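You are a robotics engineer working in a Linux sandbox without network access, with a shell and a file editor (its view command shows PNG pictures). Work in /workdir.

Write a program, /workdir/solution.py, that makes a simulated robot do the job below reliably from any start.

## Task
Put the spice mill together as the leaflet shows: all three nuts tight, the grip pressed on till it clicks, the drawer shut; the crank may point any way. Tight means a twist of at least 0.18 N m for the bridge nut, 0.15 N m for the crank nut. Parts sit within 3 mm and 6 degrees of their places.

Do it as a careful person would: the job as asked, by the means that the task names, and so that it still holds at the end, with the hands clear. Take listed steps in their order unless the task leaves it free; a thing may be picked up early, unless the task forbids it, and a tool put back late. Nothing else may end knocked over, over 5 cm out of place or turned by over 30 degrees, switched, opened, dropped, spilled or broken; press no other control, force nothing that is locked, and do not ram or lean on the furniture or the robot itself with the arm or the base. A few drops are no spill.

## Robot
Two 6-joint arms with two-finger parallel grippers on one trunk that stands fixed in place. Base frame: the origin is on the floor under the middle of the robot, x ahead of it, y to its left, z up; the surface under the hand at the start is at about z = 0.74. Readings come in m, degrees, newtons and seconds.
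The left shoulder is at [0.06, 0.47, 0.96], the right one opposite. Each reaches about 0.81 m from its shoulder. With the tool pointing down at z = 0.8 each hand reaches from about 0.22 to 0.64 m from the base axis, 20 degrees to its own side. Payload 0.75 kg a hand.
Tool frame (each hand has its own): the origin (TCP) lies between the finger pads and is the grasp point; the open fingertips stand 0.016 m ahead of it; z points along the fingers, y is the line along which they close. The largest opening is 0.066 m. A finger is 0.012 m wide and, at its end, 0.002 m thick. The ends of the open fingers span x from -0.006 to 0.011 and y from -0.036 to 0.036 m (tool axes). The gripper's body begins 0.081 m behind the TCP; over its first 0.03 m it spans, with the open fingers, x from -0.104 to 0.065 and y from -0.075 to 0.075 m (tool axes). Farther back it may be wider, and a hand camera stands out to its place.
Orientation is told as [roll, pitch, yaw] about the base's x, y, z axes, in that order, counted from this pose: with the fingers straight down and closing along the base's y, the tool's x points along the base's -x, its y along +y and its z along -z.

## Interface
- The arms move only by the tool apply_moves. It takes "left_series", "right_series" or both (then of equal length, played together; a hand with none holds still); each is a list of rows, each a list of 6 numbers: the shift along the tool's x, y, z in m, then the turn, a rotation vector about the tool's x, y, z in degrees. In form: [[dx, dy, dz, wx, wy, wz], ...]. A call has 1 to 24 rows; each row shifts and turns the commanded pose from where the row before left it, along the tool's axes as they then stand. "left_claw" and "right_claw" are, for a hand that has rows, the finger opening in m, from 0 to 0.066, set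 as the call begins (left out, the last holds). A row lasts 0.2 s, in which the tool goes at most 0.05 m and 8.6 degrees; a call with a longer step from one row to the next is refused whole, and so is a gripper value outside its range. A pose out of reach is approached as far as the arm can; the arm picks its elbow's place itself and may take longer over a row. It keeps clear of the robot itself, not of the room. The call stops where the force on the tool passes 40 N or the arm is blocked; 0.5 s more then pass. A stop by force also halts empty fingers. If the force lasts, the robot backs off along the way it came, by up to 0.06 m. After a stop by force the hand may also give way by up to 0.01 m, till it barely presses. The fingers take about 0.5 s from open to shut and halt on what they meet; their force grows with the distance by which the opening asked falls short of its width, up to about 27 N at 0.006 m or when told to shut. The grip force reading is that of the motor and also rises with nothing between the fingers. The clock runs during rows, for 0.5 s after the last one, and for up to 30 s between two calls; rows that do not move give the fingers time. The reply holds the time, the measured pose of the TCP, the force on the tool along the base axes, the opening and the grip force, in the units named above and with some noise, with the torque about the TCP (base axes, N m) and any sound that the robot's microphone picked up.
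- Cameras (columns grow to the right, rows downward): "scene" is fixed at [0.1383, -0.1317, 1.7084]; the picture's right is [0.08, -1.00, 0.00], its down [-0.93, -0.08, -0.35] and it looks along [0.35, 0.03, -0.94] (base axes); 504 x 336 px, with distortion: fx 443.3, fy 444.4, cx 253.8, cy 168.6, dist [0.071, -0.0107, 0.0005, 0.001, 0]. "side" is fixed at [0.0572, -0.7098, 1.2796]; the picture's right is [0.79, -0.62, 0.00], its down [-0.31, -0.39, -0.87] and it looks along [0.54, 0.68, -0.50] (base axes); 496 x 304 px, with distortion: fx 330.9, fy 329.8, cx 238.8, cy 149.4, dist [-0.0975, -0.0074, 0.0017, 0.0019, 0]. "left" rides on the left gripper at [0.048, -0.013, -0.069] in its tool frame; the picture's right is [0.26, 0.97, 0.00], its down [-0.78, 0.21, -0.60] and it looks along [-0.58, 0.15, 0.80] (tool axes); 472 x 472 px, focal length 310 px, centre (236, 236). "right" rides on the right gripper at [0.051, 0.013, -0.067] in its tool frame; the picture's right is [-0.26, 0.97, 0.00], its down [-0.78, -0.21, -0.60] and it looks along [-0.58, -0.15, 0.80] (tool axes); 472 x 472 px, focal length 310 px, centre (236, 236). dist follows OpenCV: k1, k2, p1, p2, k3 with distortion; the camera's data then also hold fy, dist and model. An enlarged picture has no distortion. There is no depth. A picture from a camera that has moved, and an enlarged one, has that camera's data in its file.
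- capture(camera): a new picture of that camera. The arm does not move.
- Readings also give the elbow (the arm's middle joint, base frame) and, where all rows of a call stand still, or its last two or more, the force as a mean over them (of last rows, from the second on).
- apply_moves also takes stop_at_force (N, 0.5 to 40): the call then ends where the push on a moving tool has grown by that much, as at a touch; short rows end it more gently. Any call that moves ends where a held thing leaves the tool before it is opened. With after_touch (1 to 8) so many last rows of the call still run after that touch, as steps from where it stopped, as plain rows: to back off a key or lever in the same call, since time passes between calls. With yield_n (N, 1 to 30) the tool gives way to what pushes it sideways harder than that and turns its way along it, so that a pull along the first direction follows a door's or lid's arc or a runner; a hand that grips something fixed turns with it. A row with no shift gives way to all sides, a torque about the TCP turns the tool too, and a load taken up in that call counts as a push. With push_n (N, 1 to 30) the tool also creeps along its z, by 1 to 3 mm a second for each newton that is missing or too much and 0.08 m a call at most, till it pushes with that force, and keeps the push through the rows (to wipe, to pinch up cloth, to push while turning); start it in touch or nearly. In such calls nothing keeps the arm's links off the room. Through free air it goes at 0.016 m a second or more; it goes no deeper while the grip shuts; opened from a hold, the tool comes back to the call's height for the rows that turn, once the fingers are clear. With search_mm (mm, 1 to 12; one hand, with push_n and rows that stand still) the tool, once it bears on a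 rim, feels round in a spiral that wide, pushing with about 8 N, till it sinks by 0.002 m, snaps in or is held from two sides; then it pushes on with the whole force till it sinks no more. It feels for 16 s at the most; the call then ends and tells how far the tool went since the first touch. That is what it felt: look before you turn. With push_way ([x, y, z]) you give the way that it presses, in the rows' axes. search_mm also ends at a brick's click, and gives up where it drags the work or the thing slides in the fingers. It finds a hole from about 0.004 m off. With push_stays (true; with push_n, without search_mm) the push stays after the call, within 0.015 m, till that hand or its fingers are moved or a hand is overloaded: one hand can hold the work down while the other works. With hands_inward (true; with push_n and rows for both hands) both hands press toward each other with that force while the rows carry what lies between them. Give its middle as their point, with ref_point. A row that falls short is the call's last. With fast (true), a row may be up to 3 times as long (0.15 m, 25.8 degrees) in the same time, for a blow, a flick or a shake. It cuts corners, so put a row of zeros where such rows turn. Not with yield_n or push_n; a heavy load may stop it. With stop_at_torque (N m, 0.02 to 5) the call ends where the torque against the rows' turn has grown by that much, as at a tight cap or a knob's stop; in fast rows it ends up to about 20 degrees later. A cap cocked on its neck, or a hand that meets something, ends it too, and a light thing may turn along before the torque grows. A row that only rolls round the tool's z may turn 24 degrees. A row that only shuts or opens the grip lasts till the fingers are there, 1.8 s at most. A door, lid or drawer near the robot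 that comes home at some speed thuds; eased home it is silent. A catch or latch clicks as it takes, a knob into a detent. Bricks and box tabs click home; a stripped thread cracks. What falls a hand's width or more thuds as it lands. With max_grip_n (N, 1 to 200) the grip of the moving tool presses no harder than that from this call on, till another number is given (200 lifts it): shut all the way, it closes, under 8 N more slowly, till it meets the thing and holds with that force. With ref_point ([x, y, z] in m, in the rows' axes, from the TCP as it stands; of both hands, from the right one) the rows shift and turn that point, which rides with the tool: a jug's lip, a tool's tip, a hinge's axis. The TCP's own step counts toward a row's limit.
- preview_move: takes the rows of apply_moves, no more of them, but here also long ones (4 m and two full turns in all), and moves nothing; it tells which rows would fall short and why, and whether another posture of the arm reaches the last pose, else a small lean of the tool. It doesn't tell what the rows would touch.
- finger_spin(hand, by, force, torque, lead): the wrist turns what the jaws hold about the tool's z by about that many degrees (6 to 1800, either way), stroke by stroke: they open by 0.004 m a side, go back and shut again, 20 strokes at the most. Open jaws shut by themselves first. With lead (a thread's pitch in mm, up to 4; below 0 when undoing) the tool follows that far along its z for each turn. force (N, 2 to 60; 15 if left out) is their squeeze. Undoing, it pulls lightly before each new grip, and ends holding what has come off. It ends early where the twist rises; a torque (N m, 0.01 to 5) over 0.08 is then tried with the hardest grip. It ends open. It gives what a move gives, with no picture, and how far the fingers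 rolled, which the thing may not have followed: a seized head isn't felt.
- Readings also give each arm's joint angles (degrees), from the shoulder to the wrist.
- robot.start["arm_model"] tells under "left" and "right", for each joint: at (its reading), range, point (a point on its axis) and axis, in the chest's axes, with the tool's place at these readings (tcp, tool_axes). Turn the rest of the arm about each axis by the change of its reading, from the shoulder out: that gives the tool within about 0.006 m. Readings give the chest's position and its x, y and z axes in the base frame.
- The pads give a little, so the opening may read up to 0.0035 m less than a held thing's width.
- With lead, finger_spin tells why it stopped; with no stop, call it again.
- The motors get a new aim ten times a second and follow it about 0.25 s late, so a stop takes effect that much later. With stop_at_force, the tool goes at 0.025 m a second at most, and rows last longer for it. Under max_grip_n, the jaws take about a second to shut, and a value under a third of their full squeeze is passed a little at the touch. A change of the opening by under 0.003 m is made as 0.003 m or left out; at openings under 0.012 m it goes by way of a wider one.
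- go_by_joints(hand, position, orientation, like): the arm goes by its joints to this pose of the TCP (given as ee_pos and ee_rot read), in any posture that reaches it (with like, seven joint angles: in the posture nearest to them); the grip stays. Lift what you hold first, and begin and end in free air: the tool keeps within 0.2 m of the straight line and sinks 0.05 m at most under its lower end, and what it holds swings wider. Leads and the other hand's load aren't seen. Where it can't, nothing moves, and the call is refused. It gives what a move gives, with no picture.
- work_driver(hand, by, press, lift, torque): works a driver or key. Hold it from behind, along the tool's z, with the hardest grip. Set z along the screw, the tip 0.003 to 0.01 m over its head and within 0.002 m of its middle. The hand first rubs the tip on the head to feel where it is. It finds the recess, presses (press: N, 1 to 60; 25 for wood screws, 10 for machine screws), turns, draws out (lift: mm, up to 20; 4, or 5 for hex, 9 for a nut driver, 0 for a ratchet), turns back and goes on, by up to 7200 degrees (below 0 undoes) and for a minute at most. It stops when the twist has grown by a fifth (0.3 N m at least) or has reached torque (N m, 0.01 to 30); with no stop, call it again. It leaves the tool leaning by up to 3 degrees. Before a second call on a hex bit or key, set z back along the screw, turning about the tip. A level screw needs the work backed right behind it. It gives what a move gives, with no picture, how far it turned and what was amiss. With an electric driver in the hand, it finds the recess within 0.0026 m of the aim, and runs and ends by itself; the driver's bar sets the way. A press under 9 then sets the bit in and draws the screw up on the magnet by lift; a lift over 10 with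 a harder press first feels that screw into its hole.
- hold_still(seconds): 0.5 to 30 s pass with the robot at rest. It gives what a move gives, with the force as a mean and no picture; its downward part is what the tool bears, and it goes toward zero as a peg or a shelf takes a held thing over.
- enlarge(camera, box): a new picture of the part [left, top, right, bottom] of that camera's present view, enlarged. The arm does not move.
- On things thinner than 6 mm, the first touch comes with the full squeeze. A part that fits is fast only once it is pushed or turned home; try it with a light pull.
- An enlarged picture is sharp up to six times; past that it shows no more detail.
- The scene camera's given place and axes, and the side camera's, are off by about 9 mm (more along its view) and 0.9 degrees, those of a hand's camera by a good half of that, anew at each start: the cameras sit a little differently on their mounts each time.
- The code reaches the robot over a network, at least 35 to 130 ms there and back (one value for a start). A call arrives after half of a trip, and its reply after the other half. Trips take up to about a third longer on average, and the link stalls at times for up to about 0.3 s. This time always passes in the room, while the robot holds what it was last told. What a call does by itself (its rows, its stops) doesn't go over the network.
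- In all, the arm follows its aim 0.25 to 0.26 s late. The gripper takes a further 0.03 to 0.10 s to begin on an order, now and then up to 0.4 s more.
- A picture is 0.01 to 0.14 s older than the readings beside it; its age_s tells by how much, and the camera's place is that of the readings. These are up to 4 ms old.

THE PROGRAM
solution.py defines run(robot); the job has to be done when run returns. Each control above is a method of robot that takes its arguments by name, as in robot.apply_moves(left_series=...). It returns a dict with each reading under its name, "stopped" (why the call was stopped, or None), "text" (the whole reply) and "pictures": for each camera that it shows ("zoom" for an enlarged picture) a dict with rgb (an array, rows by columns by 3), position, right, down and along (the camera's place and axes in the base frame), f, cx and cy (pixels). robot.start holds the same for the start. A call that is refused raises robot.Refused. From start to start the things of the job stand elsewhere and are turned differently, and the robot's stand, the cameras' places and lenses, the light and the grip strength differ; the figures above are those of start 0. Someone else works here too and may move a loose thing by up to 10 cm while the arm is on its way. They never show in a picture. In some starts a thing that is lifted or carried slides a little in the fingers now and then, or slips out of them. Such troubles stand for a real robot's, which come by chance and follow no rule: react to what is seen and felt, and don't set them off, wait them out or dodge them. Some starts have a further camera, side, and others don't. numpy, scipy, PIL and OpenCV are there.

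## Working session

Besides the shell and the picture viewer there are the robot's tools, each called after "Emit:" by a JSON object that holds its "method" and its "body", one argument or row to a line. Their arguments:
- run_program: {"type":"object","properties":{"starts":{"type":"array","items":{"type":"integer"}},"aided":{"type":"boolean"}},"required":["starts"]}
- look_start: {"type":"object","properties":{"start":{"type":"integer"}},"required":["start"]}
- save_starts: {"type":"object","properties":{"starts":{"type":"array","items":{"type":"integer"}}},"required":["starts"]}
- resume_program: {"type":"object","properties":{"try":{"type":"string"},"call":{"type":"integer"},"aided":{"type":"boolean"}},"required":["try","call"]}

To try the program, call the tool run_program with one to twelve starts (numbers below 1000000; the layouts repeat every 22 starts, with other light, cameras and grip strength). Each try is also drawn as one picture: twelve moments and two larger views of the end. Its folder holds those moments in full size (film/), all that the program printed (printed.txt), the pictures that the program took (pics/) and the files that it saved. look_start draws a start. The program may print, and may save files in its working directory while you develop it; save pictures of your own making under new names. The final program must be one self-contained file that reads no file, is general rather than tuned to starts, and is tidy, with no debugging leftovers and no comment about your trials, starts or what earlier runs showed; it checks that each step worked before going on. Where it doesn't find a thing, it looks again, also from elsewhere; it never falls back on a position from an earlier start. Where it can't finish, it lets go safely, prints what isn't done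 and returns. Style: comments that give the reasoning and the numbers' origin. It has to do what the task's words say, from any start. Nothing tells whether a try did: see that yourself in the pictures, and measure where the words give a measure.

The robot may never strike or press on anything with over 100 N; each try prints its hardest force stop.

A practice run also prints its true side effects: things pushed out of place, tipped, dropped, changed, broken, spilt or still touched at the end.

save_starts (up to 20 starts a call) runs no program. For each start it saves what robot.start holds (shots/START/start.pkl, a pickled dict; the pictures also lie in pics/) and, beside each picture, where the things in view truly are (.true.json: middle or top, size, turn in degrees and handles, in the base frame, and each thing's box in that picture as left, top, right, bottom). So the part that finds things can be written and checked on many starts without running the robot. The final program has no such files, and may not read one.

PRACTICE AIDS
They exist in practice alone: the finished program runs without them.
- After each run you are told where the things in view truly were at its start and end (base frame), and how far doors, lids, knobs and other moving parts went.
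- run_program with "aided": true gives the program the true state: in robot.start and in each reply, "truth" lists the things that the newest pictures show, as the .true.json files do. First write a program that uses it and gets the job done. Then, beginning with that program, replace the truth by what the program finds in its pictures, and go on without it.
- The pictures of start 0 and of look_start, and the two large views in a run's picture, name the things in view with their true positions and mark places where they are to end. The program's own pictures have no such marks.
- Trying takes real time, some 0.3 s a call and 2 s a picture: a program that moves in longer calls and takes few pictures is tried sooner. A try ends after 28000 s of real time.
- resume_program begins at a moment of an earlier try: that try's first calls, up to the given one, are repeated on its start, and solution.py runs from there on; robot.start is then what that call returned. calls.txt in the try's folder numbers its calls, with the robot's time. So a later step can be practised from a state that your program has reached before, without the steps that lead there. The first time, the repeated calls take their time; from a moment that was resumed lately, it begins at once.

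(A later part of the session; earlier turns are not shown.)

```bash
cd /workdir; ls; wc -l src/*.py; cat dev/xa.py; cat dev/xf.py
```

```text
build.py
dev
mont.py
pics
runs
shots
show.sh
solution.py
src
src_ctx6
start0
    93 src/00_head.py
   136 src/10_shapes.py
   160 src/20_vision.py
   178 src/30_arm.py
   173 src/40_plan.py
   158 src/50_survey.py
   251 src/60_job.py
   247 src/70_handle.py
   218 src/75_clear.py
   255 src/80_steps.py
   285 src/90_job.py
  2154 total
def run(robot):
    robot=ROBOT[0]=Rec(robot); drive(Job(robot),0,12)
def drive(job,first=0,last=99):
    steps=job.steps()
    for i,st in enumerate(steps):
        if i<first or i>last: continue
        print(f'==== STEP {i} {st[0]} call {job.robot.n} t {job.robot.t}')
        left=job.work([st])
        if i==0 and not left:
            LAY=pickle.load(open('/workdir/dev/layouts.pkl','rb'))
            m=min((l['mill'] for l in LAY.values()),key=lambda m:norm(np.array(m[:2])+job.base[:2,3])); job.truebase=shift(-m[0],-m[1],-740)
        if left: print('GAVE UP',st[0]); break
        save(job,str(i))
    job.finish()
    print('END t',job.robot.t,'calls',job.robot.n,'wall',round(time.time()-T0))
```

```bash
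cd /workdir; cat src/00_head.py src/10_shapes.py src/20_vision.py
```

```text
"""Puts the spice mill together with two ViperX arms.

Lengths are in mm and angles in degrees.  Poses are 4 x 4 matrices in the mill's frame: the origin lies on the
table under the spindle, x points to the mill's back and z up.
"""
from functools import partial
from itertools import count, islice

import cv2
import numpy as np
from scipy.optimize import least_squares
from scipy.spatial.transform import Rotation


class Trouble(Exception):
    """A step did not work; the text says which.  A part whose place is no longer known comes with it."""

    def __init__(self, text, lost=None):
        super().__init__(text)
        self.lost = lost


# ---------------------------------------------------------------------------------------------------------------
# Poses
# ---------------------------------------------------------------------------------------------------------------

def pose(R=None, p=(0, 0, 0)):
    M = np.eye(4)
    M[:3, 3] = p
    if R is not None:
        M[:3, :3] = R
    return M


def shift(x=0.0, y=0.0, z=0.0):
    return pose(None, (x, y, z))


def turn(axis, angle):
    """The turn about the x (0), y (1) or z (2) axis."""
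    c, s = np.cos(np.radians(angle)), np.sin(np.radians(angle))
    i, j = (axis + 1) % 3, (axis + 2) % 3
    M = np.eye(4)
    M[i, i], M[i, j], M[j, i], M[j, j] = c, -s, s, c
    return M


def inv(M):
    return pose(M[:3, :3].T, -M[:3, :3].T @ M[:3, 3])


def apply(M, points):
    return np.asarray(points) @ M[:3, :3].T + M[:3, 3]


def from_vector(v):
    """Six numbers, a shift and a rotation vector, as a pose."""
    return pose(Rotation.from_rotvec(np.radians(v[3:6])).as_matrix(), v[:3])


def to_vector(M):
    return np.r_[M[:3, 3], np.degrees(Rotation.from_matrix(M[:3, :3]).as_rotvec())]


def gap(A, B):
    """The shift and the turn that lead from pose A to pose B, along the outer axes."""
    return to_vector(pose(B[:3, :3] @ A[:3, :3].T, B[:3, 3] - A[:3, 3]))


def moved(A, v):
    """Pose A shifted, and turned about its own origin, along the outer axes."""
    return pose(from_vector(v)[:3, :3] @ A[:3, :3], A[:3, 3] + v[:3])


def heading(v):
    return np.degrees(np.arctan2(v[1], v[0]))


def wrap(angle, period=360):
    return (angle + period / 2) % period - period / 2


def slant(M):
    """The angle between a pose's z axis and the vertical."""
    return np.degrees(np.arccos(np.clip(M[2, 2], -1, 1)))


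def lean(point, azimuth, tilt):
    """The tool at a point, its fingers tilted from straight down toward an azimuth and closing level."""
    return shift(*point) @ turn(2, azimuth) @ turn(1, 180 - tilt)


norm = np.linalg.norm
# ---------------------------------------------------------------------------------------------------------------
# Shapes.  The sizes were measured by fitting these models to close pictures from several sides.
# ---------------------------------------------------------------------------------------------------------------

def circle(r, n=40, centre=(0, 0)):
    a = np.arange(n) * 2 * np.pi / n
    return np.c_[centre[0] + r * np.cos(a), centre[1] + r * np.sin(a)]


def oblong(x0, x1, y0, y1, r=0, n=4):
    """A rectangle with corners of radius r."""
    if r == 0:
        return np.array([[x1, y1], [x0, y1], [x0, y0], [x1, y0]], float)
    centres = ((x1 - r, y1 - r), (x0 + r, y1 - r), (x0 + r, y0 + r), (x1 - r, y0 + r))
    arcs = [np.radians(90 * k + np.linspace(0, 90, n + 1)) for k in range(4)]
    return np.vstack([np.c_[x + r * np.cos(a), y + r * np.sin(a)] for (x, y), a in zip(centres, arcs)])


def star(outer, inner, n=48):
    """An outline with six lobes."""
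    a = np.arange(n) * 2 * np.pi / n
    r = (outer + inner) / 2 + (outer - inner) / 2 * np.cos(6 * a)
    return np.c_[r * np.cos(a), r * np.sin(a)]


def level(outline, z):
    return np.c_[outline, np.full(len(outline), z)]


def prism(outline, z0, z1):
    middle = np.tile(outline.mean(0), (len(outline), 1))
    return np.array([level(middle, z0), level(outline, z0), level(outline, z1), level(middle, z1)])


def lathe(profile, n=40, centre=(0, 0)):
    return np.array([level(circle(r, n, centre), z) for r, z in profile])


class Shape:
    """A surface of lofts (stacks of outlines), with rims: further outlines that are seen from above."""

    def __init__(self, lofts, rims=()):
        points, quads, edges, sides = [], [], [], []
        n_points = n_quads = 0
        for loft in lofts:
            k, n, _ = loft.shape
            i = n_points + np.arange(k * n).reshape(k, n)
            j = np.roll(i, -1, 1)
            face = n_quads + np.arange((k - 1) * n).reshape(k - 1, n)
            points.append(loft.reshape(-1, 3))
            quads.append(np.stack([i[:-1], j[:-1], j[1:], i[1:]], -1).reshape(-1, 4))
            edges += [np.stack(pair, -1).reshape(-1, 2) for pair in ((i[1:-1], j[1:-1]), (i[:-1], i[1:]))]
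            sides += [np.stack(pair, -1).reshape(-1, 2)
                      for pair in ((face[:-1], face[1:]), (np.roll(face, 1, 1), face))]
            n_points += k * n
            n_quads += face.size
        quads = np.vstack(quads)
        corner = np.vstack(points)[quads]
        normal = np.cross(corner[:, 2] - corner[:, 0], corner[:, 3] - corner[:, 1])
        normal /= norm(normal, axis=1)[:, None] + 1e-12
        normals = [normal[np.vstack(sides)]]
        # A bend of over 50 degrees shows as a line even where both of its faces are seen.
        sharp = [(normals[0][:, 0] * normals[0][:, 1]).sum(1) < 0.65]
        for rim in rims:
            i = n_points + np.arange(len(rim))
            points.append(rim)
            edges.append(np.c_[i, np.roll(i, -1)])
            normals.append(np.tile([0, 0, 1.0], (len(rim), 2, 1)))
            sharp.append(np.ones(len(rim), bool))
            n_points += len(rim)
        self.points, self.edges = np.vstack(points), np.vstack(edges)
        self.normals, self.sharp = np.vstack(normals), np.concatenate(sharp)
        self.triangles = np.vstack([quads[:, [0, 1, 2]], quads[:, [0, 2, 3]]])
        self.middle = (self.points.min(0) + self.points.max(0)) / 2
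        self.radius = norm(self.points - self.middle, axis=1).max()


PORCH, TOP, STUD_Y, STUD_TIP, RECESS = 7.5, 74, 48, 130, 58     # heights on the mill, and its studs
PIN = 70        # from the crank's hub to its pin


def mill_shape():
    lofts = [prism(oblong(-48, 48, -60, 60, 6), 58, TOP), prism(oblong(-84, 56, -66, 66, 6), 0, PORCH),
             prism(oblong(-42, 42, 30, 46), PORCH, 42), prism(oblong(-42, 42, -46, -30), PORCH, 42),
             prism(oblong(-42, 42, -46, 46), 42, 58)]
    rims = [level(circle(21.5), TOP)]
    for side in (-1, 1):
        stud = (0, side * STUD_Y)
        lofts.append(prism(circle(6.1, 6, stud), TOP, TOP + 4.2))
        lofts.append(lathe([(3, TOP + 4.2), (3, STUD_TIP - 1), (2.1, STUD_TIP), (0, STUD_TIP)], 24, stud))
        rims.append(level(circle(3.5, 24, (-72, side * 56.2)), PORCH + 0.5))
    return Shape(lofts, rims)


def drawer_shape():
    """The origin is under the middle of the box; the knob is toward -x."""
    outer, inner = oblong(-30.3, 34.1, -29, 29), oblong(-30.3, 30.1, -25, 25)
    box = np.array([level(outer * 0, 0), level(outer, 0), level(outer, 30.3), level(inner, 30.3), level(inner, 4.5),
                    level(inner * 0, 4.5)])
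    knob = lathe([(4.5, 0), (4.5, 7.9), (6.1, 8.2), (8.6, 10.5), (8.6, 15.6), (6, 19.2), (0, 19.2)], 24)
    return Shape([box, prism(oblong(-36, -30.3, -29, 29), 0, 32), apply(shift(-36, 0, 16.9) @ turn(1, -90), knob)])


def finger_shapes(grow=0.0):
    """Both fingers when shut, in the tool's frame: wedges that taper to the tip."""
    g = grow
    tip = np.array([[5.6 + g, -g], [5.6 + g, 0.2 + g], [-4.8 - g, 0.2 + g], [-4.8 - g, -g]])
    root = np.array([[15.3 + g, 5 - g if g else 24.7], [15.3 + g, 24.8 + g], [-22.8 - g, 14 + g], [-22.8 - g, 5 - g]])
    loft = np.array([level(root, -35), level(tip, 16 + g), level(np.tile(tip.mean(0), (4, 1)), 16 + g)])
    return Shape([loft]), Shape([(loft * [1, -1, 1])[:, ::-1]])


HOPPER_PROFILE = [(27, 0), (26.7, 5), (24.9, 10), (26.7, 13), (28.4, 16), (30.4, 20), (31.7, 24), (33.1, 28), (34, 34)]

# A part's origin is at the foot of its axis as it stands in the mill; the spindle's is under its cone.
SHAPES = {
    'mill': mill_shape(),
    'block': Shape([prism(oblong(-35, 35, -35, 35, 6), 0, 18)]),
    'drawer': drawer_shape(),
    'spindle': Shape([lathe([(0, -11), (3.5, -11), (3.5, 0), (13.1, 0), (13.1, 2.1), (5, 20.2), (5, 86.2),
                             (2.9, 86.2), (2.9, 105.3), (2.5, 105.7), (0, 105.7)], 32)]),
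    'ring': Shape([lathe([(15, 0), (19.8, 0), (21, 1.5), (21, 26), (16.8, 26), (14, 8), (15, 0)])]),
    'hopper': Shape([lathe([(21.5, 10), (21.5, 0), *HOPPER_PROFILE, (31.4, 34), (26, 20), (21.5, 10)], 48)]),
    'bridge': Shape([prism(oblong(-60, 60, -12, 12, 11, 6), 0, 14)],
                    [level(circle(r, 24, (x, 0)), 14) for r, x in ((3.7, -STUD_Y), (5.5, 0), (3.7, STUD_Y))]),
    'nut': Shape([lathe([(0, 0), (6.5, 0), (6.5, 5.5), (12.2, 5.5), (12.9, 6.4), (12.9, 14.7), (12.2, 16), (0, 16)])],
                 [level(circle(3.85, 24), 16)]),
    'crank': Shape([prism(circle(11), 0, 11.7), prism(oblong(8, 79, -7, 7, 6.9, 6), 0, 9.7),
                    lathe([(3.5, 9.7), (3.5, 24), (2.3, 25.2), (0, 25.2)], 24, (PIN, 0))],
                   [level(circle(3.3, 24), 11.7)]),
    'cap': Shape([prism(circle(7), 0, 4), np.array([level(star(*r), z) for r, z in (
        ((0, 0), 4), ((13.07, 11.2), 4), ((13.07, 11.2), 15), ((10.06, 8.63), 18), ((0, 0), 18))])]),
    'grip': Shape([lathe([(0, 0), (8, 0), (8.5, 6), (12.5, 17), (13.5, 22), (13, 27), (10, 31), (5, 33), (0, 33)], 32)]),
    'leaflet': Shape([prism(oblong(0, 1, -210, 210), 9, 309)]),
}
FINGERS, FINGER_MASKS = finger_shapes(), finger_shapes(0.8)
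# ---------------------------------------------------------------------------------------------------------------
# Seeing: a shape's edges are drawn into a picture and its pose is moved till they lie on the picture's edges
# ---------------------------------------------------------------------------------------------------------------

BORDER = 100        # pixels around an edge map, so that a shape can slide out of the picture


def camera_pose(picture):
    u, _, vt = np.linalg.svd(np.array([picture['right'], picture['down'], picture['along']]).T)
    return pose(u @ vt, np.asarray(picture['position']) * 1e3)


class View:
    """A picture without distortion, with the camera's pose and the things (shape, pose) that block its sight."""

    def __init__(self, picture, camera, blockers=()):
        self.rgb, self.camera, self.blockers = picture['rgb'], camera, list(blockers)
        self.f, self.centre = picture['f'], np.array([picture['cx'], picture['cy']]) - 0.5
        self.image = cv2.GaussianBlur(self.rgb.astype(np.float32), (0, 0), 0.7)
        self.size = np.array(self.rgb.shape[1::-1])
        self.maps = {}

    def pixels(self, points):
        p = apply(inv(self.camera), points)
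        return self.centre + self.f * p[..., :2] / np.maximum(p[..., 2:], 1)

    def hidden(self, points, things):
        """Which points lie over 1 mm behind a face of one of the things."""
        eye = self.camera[:3, 3]
        distance = norm(points - eye, axis=1)[:, None]
        rays = ((points - eye) / distance).astype(np.float32)
        hidden = np.zeros(len(points), bool)
        for shape, M in things:
            near = norm(np.cross(rays, apply(M, shape.middle) - eye), axis=1) < shape.radius
            if near.any():
                t = (apply(M, shape.points) - eye)[shape.triangles]
                volume = (np.cross(t[:, 0], t[:, 1]) * t[:, 2]).sum(1)
                t, volume = t[volume < -1e-3], volume[volume < -1e-3, None]
                a, b, c = (rays[near] @ (np.cross(t[:, i - 2], t[:, i - 1]) / volume).T.astype(np.float32)
                           for i in range(3))
                hidden[near] |= ((a >= 0) & (b >= 0) & (c >= 0) & ((a + b + c) * (distance[near] - 1) > 1)).any(1)
        return hidden

    def outline(self, shape, M, others=(), spacing=5):
        """Points a few pixels apart on the edges that are in sight, and the edges' normals in the picture."""
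        a, b = shape.points[shape.edges[:, 0]], shape.points[shape.edges[:, 1]]
        facing = ((apply(inv(M), self.camera[:3, 3]) - a)[:, None] * shape.normals).sum(2) > 0
        keep = (facing[:, 0] != facing[:, 1]) | (shape.sharp & facing[:, 0])
        a, b = apply(M, a[keep]), apply(M, b[keep])
        keep = np.minimum(*((p - self.camera[:3, 3]) @ self.camera[:3, 2] for p in (a, b))) > 5
        a, b = a[keep], b[keep]
        along = self.pixels(b) - self.pixels(a)
        length = np.minimum(norm(along, axis=1), 1500)
        total = np.r_[0, np.cumsum(length)]
        at = np.arange(spacing / 2, total[-1], spacing)
        e = np.searchsorted(total, at, side='right') - 1
        points = a[e] + (b[e] - a[e]) * ((at - total[e]) / length[e])[:, None]
        u = self.pixels(points)
        keep = ((u > 3) & (u < self.size - 4)).all(1)
        keep[keep] = ~self.hidden(points[keep], [(shape, M), *others, *self.blockers])
        along = along[e[keep]] / norm(along[e[keep]], axis=1)[:, None]
        return points[keep], np.c_[along[:, 1], -along[:, 0]]

    def nearest_edges(self, u, normals, reach):
        """How far along each normal the likeliest edge lies, and how clear it is (0 to 1)."""
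        steps = np.arange(-reach - 2, reach + 3, dtype=np.float32)
        line = u[:, None] + steps[None, :, None] * normals[:, None]
        colour = 0
        for aside in (-1.2, 0, 1.2):
            at = (line + aside * normals[:, None, ::-1] * [-1, 1]).astype(np.float32)
            colour = colour + cv2.remap(self.image, at[..., 0], at[..., 1], cv2.INTER_LINEAR,
                                        borderMode=cv2.BORDER_REPLICATE) / 3
        change = colour[:, 2:] - colour[:, :-2]
        grey = change.mean(2, keepdims=True)
        # A change of hue counts for more than one of brightness, which shadows also make.
        strength = np.sqrt(grey[..., 0] ** 2 + 3 * ((change - grey) ** 2).sum(2))
        before, here, after = strength[:, :-2], strength[:, 1:-1], strength[:, 2:]
        peak = (here >= before) & (here > after)
        offset = steps[2:-2] + np.where(peak, 0.5 * (before - after) / np.minimum(before - 2 * here + after, -1e-6), 0)
        contrast = here / (colour[:, 2:-2].mean(2) + 20)
        clear = peak * np.clip((contrast - 0.02) / 0.12, 0, 1) * (1 + np.minimum(contrast, 1)) / 1.3
        best = np.arange(len(u)), (clear * np.exp(-0.5 * (offset / (0.6 * reach)) ** 2)).argmax(1)
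        return offset[best], np.minimum(clear[best], 1)

    def edge_maps(self, step):
        """How well an edge of each of eight directions fits at every step-th pixel; 0 on average by chance."""
        if step not in self.maps:
            small = cv2.GaussianBlur(self.image, (0, 0), 0.6 * step)[::step, ::step]
            grey = small.mean(2, keepdims=True)
            channels = np.concatenate([grey, 1.7 * (small - grey)], 2)
            gx, gy = (cv2.Sobel(channels, cv2.CV_32F, *d) / 4 / (grey + 20) for d in ((1, 0), (0, 1)))
            xx, xy, yy = (gx * gx).sum(2), (gx * gy).sum(2), (gy * gy).sum(2)
            strength, angle = np.clip((np.sqrt(xx + yy) - 0.03) / 0.15, 0, 1), 0.5 * np.arctan2(2 * xy, xx - yy)
            maps = [strength * (np.cos(angle - i * np.pi / 8) ** 8 - 0.27) / 0.73 for i in range(8)]
            self.maps[step] = np.pad(np.float32(maps), ((0, 0), (BORDER, BORDER), (BORDER, BORDER)))
        return self.maps[step]

    def slide(self, shape, M, reach, others=(), step=2):
        """Slides a shape across the picture by up to reach (mm).  Gives the best match and the pose there."""
        points, normals = self.outline(shape, M, others, 6)
        if len(points) < 8:
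            return 0.0, M
        scale = ((points - self.camera[:3, 3]) @ self.camera[:3, 2]).mean() / self.f
        r, maps = min(int(reach / scale / step) + 1, BORDER - 1), self.edge_maps(step)
        match = np.zeros((2 * r + 1, 2 * r + 1), np.float32)
        directions = np.round(np.arctan2(normals[:, 1], normals[:, 0]) / (np.pi / 8)).astype(int) % 8
        for (x, y), i in zip(np.round(self.pixels(points) / step).astype(int) + BORDER - r, directions):
            match += maps[i, y:y + 2 * r + 1, x:x + 2 * r + 1]
        y, x = np.unravel_index(match.argmax(), match.shape)
        return match.max() / len(points), shift(*(self.camera[:3, :2] @ [x - r, y - r] * step * scale)) @ M


class Fit:
    """A pose that was found; the share of the edges that were seen there, their number, and the pose's weight."""

    def __init__(self, M, score, count, weight):
        self.pose, self.score, self.count, self.weight = M, score, count, weight


def fit(sights, start, expected, sigma, frame, others=(), reaches=(10, 6, 4, 3, 2, 2)):
    """Fits one pose to sights: (view, shape, the shape's offset from that pose).

    The pose is held toward the expected one; sigma is its spread along and about the axes of frame.
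    """
    M, prior = start, np.diag(1 / np.asarray(sigma, float) ** 2)
    for reach in reaches:
        slopes, offsets, clears = [], [], []
        for view, shape, offset in sights:
            points, normals = view.outline(shape, M @ offset, others)
            if len(points):
                found, clear = view.nearest_edges(view.pixels(points), normals, reach)
                p = apply(inv(view.camera), points)
                slope = np.c_[normals, -(normals * p[:, :2]).sum(1) / p[:, 2]] * view.f / p[:, 2:]
                slope = slope @ view.camera[:3, :3].T @ frame[:3, :3]
                slopes.append(np.c_[slope, np.radians(np.cross(apply(inv(frame), points), slope))])
                offsets.append(found)
                clears.append(clear)
        if not slopes:
            return Fit(M, 0.0, 0, np.zeros((6, 6)))
        J, found, clear = np.vstack(slopes), np.concatenate(offsets), np.concatenate(clears)
        strayed = to_vector(inv(frame) @ M @ inv(expected) @ frame)
        # A wide search also takes wrong edges, so it is trusted less.
        trust = min(1.0, (3 / reach) ** 2)
        w = clear * trust
        for _ in range(8):
            weight = J.T @ (J * w[:, None])
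            step = np.linalg.solve(weight + prior, J.T @ (w * found) - prior @ strayed)
            rest = found - J @ step
            w = clear * trust / (1 + (rest / (0.25 * reach)) ** 2) ** 2
        M = frame @ from_vector(step) @ inv(frame) @ M
    return Fit(M, float((clear * (abs(rest) < 1)).mean()), len(rest), weight)


def locate(view, shape, expected, sigma, frame=None, others=(), guesses=None, reach=None, keep=2):
    """Finds a shape in one view: slides each guess into place, then fits the best of them."""
    frame = pose(None, apply(expected, shape.middle)) if frame is None else frame
    reach = 3 * max(sigma[:3]) if reach is None else reach
    slid = sorted((view.slide(shape, M, reach, others) for M in guesses or [expected]), key=lambda s: -s[0])
    fits = [fit([(view, shape, np.eye(4))], M, expected, sigma, frame, others) for _, M in slid[:keep]]
    return max(fits, key=lambda f: f.score)
```

```bash
cd /workdir; cat src/30_arm.py src/40_plan.py
```

```text
# ---------------------------------------------------------------------------------------------------------------
# The arms.  The links' lengths and the joints' ranges are those of robot.start["arm_model"].
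# ---------------------------------------------------------------------------------------------------------------

SHOULDERS = {'left': np.array([60, 470, 960.0]), 'right': np.array([60, -470, 960.0])}
UPPER_ARM, ELBOW_KINK, FOREARM, HAND = np.hypot(60, 300), np.degrees(np.arctan2(60, 300)), 300, 200
# The ranges less a margin for sag and corrections; elbow and wrist also keep away from straight.
LOWEST, HIGHEST = np.array([-120, -95, 28, -150, 14, -168]), np.array([120, 67, 165, 150, 122, 168])
OPEN = 66


def forward(q, side):
    """The pose that the robot reads at joint angles q, in its base frame."""
    return (shift(*SHOULDERS[side]) @ turn(2, q[0]) @ turn(1, q[1]) @ shift(60, 0, 300) @ turn(1, q[2])
            @ shift(z=FOREARM) @ turn(2, q[3]) @ turn(1, q[4]) @ turn(2, q[5]) @ shift(z=HAND))


def inverse(M, side):
    """The joint angles for such a pose, elbow up; the elbow is straight where the pose is out of reach."""
    wrist = M[:3, 3] - HAND * M[:3, 2] - SHOULDERS[side]
    bend = np.arccos(np.clip((wrist @ wrist - UPPER_ARM ** 2 - FOREARM ** 2) / (2 * UPPER_ARM * FOREARM), -1, 1))
    q1, q3 = heading(wrist), np.degrees(bend) + ELBOW_KINK
    q2 = (heading((wrist[2], norm(wrist[:2]))) - ELBOW_KINK
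          - heading((UPPER_ARM + FOREARM * np.cos(bend), FOREARM * np.sin(bend))))
    W = (turn(2, q1) @ turn(1, q2 + q3)).T @ pose(M[:3, :3])
    return np.array([q1, q2, q3, heading(W[:2, 2]), slant(W), heading((-W[2, 0], W[2, 1]))])


class Arm:
    """One arm with its gripper and camera.

    The true tool pose is base @ forward(read angles + offsets) @ tool; calibration finds all three.  Moves are
    always counted from the pose that is read, so whatever the last move fell short by is made up in the next.
    """

    def __init__(self, robot, side):
        self.robot, self.side = robot, side
        self.base, self.offsets, self.tool = np.eye(4), np.zeros(6), np.eye(4)
        self.held, self.hold, self.heard = None, None, ''       # held is a part and its pose in the tool's frame
        self.take(robot.start)
        self.mount = inv(self.reading) @ camera_pose(robot.start['pictures'][side])
        self.eye = self.mount
        self.lens = robot.start['pictures'][side]

    def take(self, reply):
        R = Rotation.from_euler('xyz', reply[self.side + '_ee_rot'], degrees=True).as_matrix() @ np.diag([-1, 1, -1])
        self.reading = pose(R, np.array(reply[self.side + '_ee_pos']) * 1e3)
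        self.width = reply[self.side + '_gripper_width'] * 1e3
        self.force = np.array(reply[self.side + '_ft_force'], float)
        self.torque = np.array(reply[self.side + '_wrist_torque'], float)
        self.reply = reply
        self.heard += reply.get('heard') or ''

    def pose_at(self, q):
        return self.base @ forward(q + self.offsets, self.side) @ self.tool

    def joints_for(self, P):
        return inverse(inv(self.base) @ P @ inv(self.tool), self.side) - self.offsets

    @property
    def joints(self):
        return inverse(self.reading, self.side)

    @property
    def pose(self):
        return self.pose_at(self.joints)

    @property
    def shoulder(self):
        return apply(self.base, SHOULDERS[self.side])

    def margin(self, P):
        """How many degrees the joints have to spare at a pose."""
        q = self.joints_for(P)
        return min((q - LOWEST).min(), (HIGHEST - q).min())

    def play(self, readings, claw=None, **options):
        """Moves through poses as the robot would read them.  Tells whether the move ran to its end."""
        for first in range(0, len(readings), 24):
            last, rows = self.reading, []
            for M in readings[first:first + 24]:
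                row = to_vector(inv(last) @ M)
                # What the arm lags by comes on top of the first row, which must stay within a row's limits.
                row /= max(1, max(norm(row[:3]) / 48, norm(row[3:]) / 8.4) / (3 if options.get('fast') else 1))
                rows.append([float(v) for v in (*row[:3] / 1e3, *row[3:])])
                last = last @ from_vector(row)
            order = {self.side + '_series': rows, **options}
            if claw is not None:
                order[self.side + '_claw'] = float(np.clip(claw, 0, OPEN)) / 1e3
            self.take(self.robot.apply_moves(**order))
            if self.held and self.width < 0.4 * self.hold.grasp.width:
                (thing, held), self.held = self.held, None
                thing.pose = self.pose @ held
                raise Trouble(f'the {thing.kind} slipped out of the fingers', thing)
            if self.reply['stopped']:
                return False
        return True

    def follow(self, poses, claw=None, **options):
        return self.play([forward(self.joints_for(P), self.side) for P in poses], claw, **options)

    def line(self, P, step=12.0, claw=None, **options):
        """Goes straight to a pose in rows of about step."""
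        start = self.pose
        way = gap(start, P)
        n = int(max(norm(way[:3]) / step, norm(way[3:]) / min(step, 6))) + 1
        return self.follow([moved(start, way * (i + 1) / n) for i in range(n)], claw, **options)

    def swing(self, q, claw=None):
        """Goes to joint angles, turning all joints evenly; it starts and ends softly."""
        start = self.joints
        probe = [forward(start + (q - start) * t, self.side) for t in np.linspace(0, 1, 9)]
        ways = np.array([gap(a, b) for a, b in zip(probe, probe[1:])])
        n = int(8 * max(norm(ways[:, :3], axis=1).max() / 40, norm(ways[:, 3:], axis=1).max() / 7)) + 3
        speed = np.r_[0.3, np.ones(n - 2), 0.3]
        return self.play([forward(start + (q - start) * t, self.side) for t in np.cumsum(speed) / speed.sum()], claw)

    def jaws(self, width, **options):
        self.play([self.reading] * 2, width, **options)

    def settle(self, P, within=0.6, above=1.5, below=1.5, tries=8):
        """Creeps to a pose through the joints' friction.  It nears the height from above, where the lag is least."""
        for _ in range(tries):
            way = gap(self.pose, P)
            if -above < way[2] < below:
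                if norm(way[:2]) < within and norm(way[3:]) < 0.7:
                    break
                way[2] = 0
            way[2] *= 0.7 if way[2] < 0 else 1.3
            self.line(moved(self.pose, way), 2)

    @property
    def bearing(self):
        """Whether the hand presses down on something: in free air the joints' friction reads as 3 N at most."""
        return self.force[2] > 5

    def ease(self):
        """Takes the downward push off, so that the hand doesn't drop when it lets go.  It gives 1 mm for up to 1.3 N."""
        for _ in range(5):
            if self.force[2] < 3:
                break
            self.line(shift(z=self.force[2] - 1) @ self.pose, 6)

    def fingers(self, tool, shapes=FINGER_MASKS):
        return [(shape, tool @ shift(y=side * self.width / 2)) for shape, side in zip(shapes, (1, -1))]

    def look(self, at=None, size=None):
        """A view from the hand's camera; with a point, enlarged to about size (mm) around it."""
        if at is None:
            picture = self.robot.capture(camera=self.side)['pictures'][self.side]
        else:
            whole = View(self.lens, self.pose @ self.eye)
            half = np.clip(0.5 * size * whole.f / norm(at - whole.camera[:3, 3]), 45, whole.size.min() / 2)
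            u = np.clip(whole.pixels(at), half, whole.size - half)
            box = [int(v) for v in (*(u - half), *(u + half))]
            picture = self.robot.enlarge(camera=self.side, box=box)['pictures']['zoom']
        self.reading = camera_pose(picture) @ inv(self.mount)
        if self.held:
            self.held[0].pose = self.pose @ self.held[1]
        view = View(picture, self.pose @ self.eye, self.fingers(self.pose))
        view.joints = self.joints
        return view

    def find_eye(self):
        """Finds how the camera really sits on the hand, from the fingers' outlines at three openings."""
        sights = []
        for width in (26, 45, OPEN):
            self.jaws(width)
            view = self.look()
            view.camera, view.blockers = self.mount, []
            sights += [(view, shape, offset) for shape, offset in self.fingers(np.eye(4), FINGERS)]
        # The mount is off by up to 10 mm, mostly along the view, and by about half a degree.
        fits = [fit(sights, shift(*self.mount[:3, 2] * depth), np.eye(4), (3, 3, 6, 0.4, 0.4, 0.4), self.mount,
                    reaches=(30, 20, 14, 10, 6, 4, 3, 2, 2)) for depth in (-9, -3, 3, 9)]
        best = max(fits, key=lambda f: f.score)
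        self.eye = inv(best.pose) @ self.mount
        print('eye', best.score, self.eye[:3, 3])
        return best.score
# ---------------------------------------------------------------------------------------------------------------
# Room: what the hand must keep clear of, and the grasps
# ---------------------------------------------------------------------------------------------------------------

def post(r, z0, z1, x=0, y=0):
    return x - r, x + r, y - r, y + r, z0, z1, r


# Boxes (x0, x1, y0, y1, z0, z1, radius of the upright edges) that enclose each thing.
SOLIDS = {
    'mill': [(-84, 56, -66, 66, 0, PORCH, 6), (-42, 42, -46, 46, 0, TOP, 0), (-48, 48, -60, 60, 58, TOP, 6),
             *(post(r, TOP, z, y=y) for y in (-STUD_Y, STUD_Y) for r, z in ((3, STUD_TIP), (6, TOP + 4)))],
    'block': [(-35, 35, -35, 35, 0, 18, 6)],
    'drawer': [(-36, 34, -29, 29, 0, 32, 0), (-55, -36, -9, 9, 8, 26, 3)],
    'spindle': [post(13, 0, 10), post(5, -11, 106)],
    'ring': [post(21, 0, 26)],
    'hopper': [post(34, 17, 34), post(29, 0, 17)],
    'bridge': [(-60, 60, -12, 12, 0, 14, 11)],
    'nut': [post(13, 0, 16)],
    'crank': [post(11, 0, 11.5), (0, 79, -7, 7, 0, 9.5, 6), post(3.5, 0, 25, x=PIN)],
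    'cap': [post(13, 0, 18)],
    'grip': [post(13.5, 9, 33), post(10, 0, 9)],
    'leaflet': [(-3, 100, -213, 213, 0, 312, 0)],
    'lane': [(-143, -84, -34, 34, 0, 40, 5)],
    'assembly': [post(34, TOP, 108), (-13, 13, -61, 61, 108, 138, 11), post(13, 108, 174)],
    'hand': [(-14, 11, -23, 23, -2, 16, 3), (-24, 17, -39, 39, -35, -2, 10), (-32, 32, -42, 42, -81, -35, 10),
             (-24, 24, -76, 76, -107, -80, 0), (24, 66, -24, 24, -92, -66, 0), (-36, 36, -34, 34, -240, -107, 10),
             (-110, -34, -34, 34, -152, -103, 0)],      # one that stays at the mill, in its tool's frame
    'stand': [(-300, 203, -700, 700, 780, 836, 0)],       # the plate that carries the arms, in the base frame
}


def grid(x0, x1, y0, y1, z0, z1, step):
    """Points on the faces of a box."""
    axes = [np.linspace(a, b, int((b - a) / step) + 2) for a, b in ((x0, x1), (y0, y1), (z0, z1))]
    points = np.stack(np.meshgrid(*axes), -1).reshape(-1, 3)
    return points[((points == (x0, y0, z0)) | (points == (x1, y1, z1))).any(1)]


def finger_points():
    """Points on the finger at +y when shut; its sections are (z, x0, x1, y0, y1)."""
    sections = np.array([(-81, -25, 25, 5, 26), (-55, -32, 32, 5, 27), (-35, -23, 16, 4, 25), (16, -5, 6, 0, 2)])
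    rows = [[np.interp(z, sections[:, 0], column) for column in sections.T[1:]] + [z, z]
            for z in np.linspace(-81, 16, 17)]
    return np.unique(np.vstack([grid(*row, 7) for row in rows]), axis=0)


FINGER_POINTS = finger_points()
# The fingers' rail, the hand's camera, the wrist, and the large camera mount.
HAND_POINTS = np.vstack([grid(-24, 24, -76, 76, -107, -80, 10), grid(25, 66, -24, 24, -92, -66, 10),
                         grid(-34, 34, -28, 28, -215, -107, 14), grid(-110, -34, -34, 34, -152, -103, 14)])


LOOSE = ('drawer', 'block', 'hopper', 'bridge', 'crank', 'ring', 'nut', 'nut', 'cap', 'grip', 'spindle')


class Thing:
    def __init__(self, kind, M):
        self.kind, self.pose, self.shape, self.loose = kind, M, SHAPES.get(kind), kind in LOOSE
        self.sure = True        # of the side on which it lies

    @property
    def middle(self):
        return apply(self.pose, self.shape.middle)

    def slide_to(self, M):
        """Takes place and heading from a fit, whose height and tilt only hold the camera's errors."""
        middle = shift(*self.shape.middle)
        self.pose = moved(self.pose @ middle, gap(self.pose @ middle, M @ middle) * (1, 1, 0, 0, 0, 1)) @ inv(middle)


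class Room:
    """The table and some things on it."""

    def __init__(self, things):
        self.boxes = []
        for thing in things:
            for *bounds, r in SOLIDS[thing.kind]:
                low, high = np.array(bounds[::2], float), np.array(bounds[1::2], float)
                self.boxes.append((inv(thing.pose @ shift(*(low + high) / 2)), (high - low) / 2 - (r, r, 0), r))

    def __add__(self, other):
        both = Room([])
        both.boxes = self.boxes + other.boxes
        return both

    def distance(self, points, limit=30.0):
        """The least distance from some points to the things, up to a limit."""
        middle = (points.min(0) + points.max(0)) / 2
        radius = norm(points - middle, axis=1).max()
        for frame, half, r in self.boxes:
            if norm(np.maximum(abs(apply(frame, middle)) - half, 0)) - r - radius < limit:
                d = abs(apply(frame, points)) - half
                flat = np.hypot(*np.maximum(d[:, :2], 0).T) + np.minimum(d[:, :2].max(1), 0) - r
                both = np.hypot(np.maximum(flat, 0), np.maximum(d[:, 2], 0)) + np.minimum(np.maximum(flat, d[:, 2]), 0)
                limit = min(limit, both.min())
        return limit

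    def clearance(self, P, opening):
        """How near the hand comes to anything.  Only the fingertips are let near the table."""
        finger = FINGER_POINTS + (0, opening / 2, 0)
        fingers, hand = apply(P, np.vstack([finger, finger * (1, -1, 1)])), apply(P, HAND_POINTS)
        return min(self.distance(fingers), self.distance(hand) - 2, hand[:, 2].min() - 2, 8 * fingers[:, 2].min())


class Grasp:
    """The tool's pose on a part, the part's width there, the opening to come with, and how little it is liked."""

    def __init__(self, M, width, opening, cost):
        self.pose, self.width, self.opening, self.cost = M, width, opening, cost


PAD = 9         # how far ahead of the TCP the fingers bear on a part: they taper, and meet it near their tips
TILTS = (10, 20, 30, 38, 45, 52)


def pinch(point, azimuth, tilt, width, cost=0.0, spare=16):
    return Grasp(lean(point, azimuth, tilt) @ shift(z=-PAD), width, min(width + spare, OPEN), cost + abs(tilt - 25) / 30)


def grasps_for(kind):
    """The grasps by which a part can be fitted."""
    if kind == 'drawer':
        return [pinch((-18, 0, 18), azimuth, tilt, 58) for azimuth in (0, 180) for tilt in TILTS]
    if kind == 'spindle':
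        return [pinch((0, 0, z), 0, tilt, 10, (z - 50) / 30, 24) for z in (50, 66, 80) for tilt in TILTS]
    if kind == 'ring':
        return [pinch((0, 0, 21), 0, tilt, 42, spare=14) for tilt in TILTS]
    if kind == 'hopper':
        # Wider than the jaws open, it is taken by its wall, which flares by 14 degrees near the rim.
        return [Grasp(shift(0, side * 31.6, 29) @ turn(0, -side * 14) @ lean((0, 0, 0), 0, tilt) @ shift(z=-PAD - 1),
                      3, 22, tilt / 30) for side in (1, -1) for tilt in (0, *TILTS)]
    if kind == 'bridge':
        return [pinch((x, 0, 12), 0, tilt, 24, (x / 25) ** 2) for x in (0, -14, -28, -40) for tilt in TILTS]
    if kind in ('nut', 'cap'):
        return [pinch((0, 0, 11), 0, tilt, 26) for tilt in TILTS]
    if kind == 'crank':
        return [pinch((x, 0, 10.5), azimuth, tilt, 14) for x, azimuth in ((20, 0), (26, 180)) for tilt in TILTS]
    # The grip lies on its side, so the fingers come at it from any angle to its axis.
    return [pinch((0, 0, 22.5), 0, tilt, 27, abs(abs(tilt) - 55) / 60 - abs(tilt - 25) / 30 + 0.5 * (tilt < 0))
            for tilt in (-100, -85, -70, -55, -45, -35, -26, 40, 50, 60, 70, 80, 90, 100, 110, 120, 127)]


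# Lines along which the jaws can close on a part that is only to be moved: a point, its axes (y is the line),
# the width, how little it is liked, and how far the fingers may tilt from the part's z axis.
ACROSS, ALONG, UPRIGHT = np.eye(4), turn(2, 90), turn(0, 90)
PINCHES = {
    'drawer': [((-18, 0, 16), ACROSS, 58, 0.3, 180), ((12, 0, 16), ACROSS, 58, 0.5, 180),
               ((-49, 0, 17), ACROSS, 17, 1.5, 180), ((-10, 0, 16), UPRIGHT, 31, 1, 180),
               *(((0, y, 24), ACROSS, 4, 1, 45) for y in (-27, 27)), ((32, 0, 24), ALONG, 4, 1.2, 30)],
    'spindle': [((0, 0, z), ACROSS, 10, 0.3, 150) for z in (32, 55, 78)],
    'ring': [((0, 0, 13), ACROSS, 42, 0.3, 180)],
    'hopper': [((0, 0, 8), ACROSS, 52, 0.5, -70)],          # by its foot, and then only from beside or below
    'bridge': [((x, 0, 7), axes, width, 0.3 + abs(x) / 45, 180)
               for x in (0, -25, -48, 25) for axes, width in ((ACROSS, 24), (UPRIGHT, 14))],
    'nut': [((0, 0, 10.5), ACROSS, 26, 0.3, 180)],
    'cap': [((0, 0, 10.5), ACROSS, 26, 0.3, 180)],
    'crank': [*(((x, 0, 5), ACROSS, 14, 0.3 + abs(x - 30) / 40, 180) for x in (22, 40, 56)),
              ((35, 0, 5), UPRIGHT, 10, 0.5, 180), *(((0, 0, 6), turn(2, a), 22, 1.2, 70) for a in (0, 25, -25))],
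    'grip': [((0, 0, 22), ACROSS, 27, 0.3, 180), ((0, 0, 10), ACROSS, 20, 1.5, 180), ((0, 0, 17), UPRIGHT, 33, 1.5, 0)],
}


def rough_grasps(kind):
    """The grasps by which a part can be moved, however it lies.  Some are shallow, to stay off the table."""
    grasps = grasps_for(kind)
    for point, axes, width, cost, limit in PINCHES[kind]:
        for tilt in range(-180, 180, 12):
            for azimuth, back in ((0, 0), (180, 0), (0, 4.5), (180, 4.5)):
                if abs(tilt) <= limit or 0 < -limit <= abs(tilt):
                    M = shift(*point) @ axes @ lean((0, 0, 0), azimuth, tilt) @ shift(z=-PAD - back)
                    grasps.append(Grasp(M, width, min(width + 12, OPEN), cost + back / 9))
    return grasps
```

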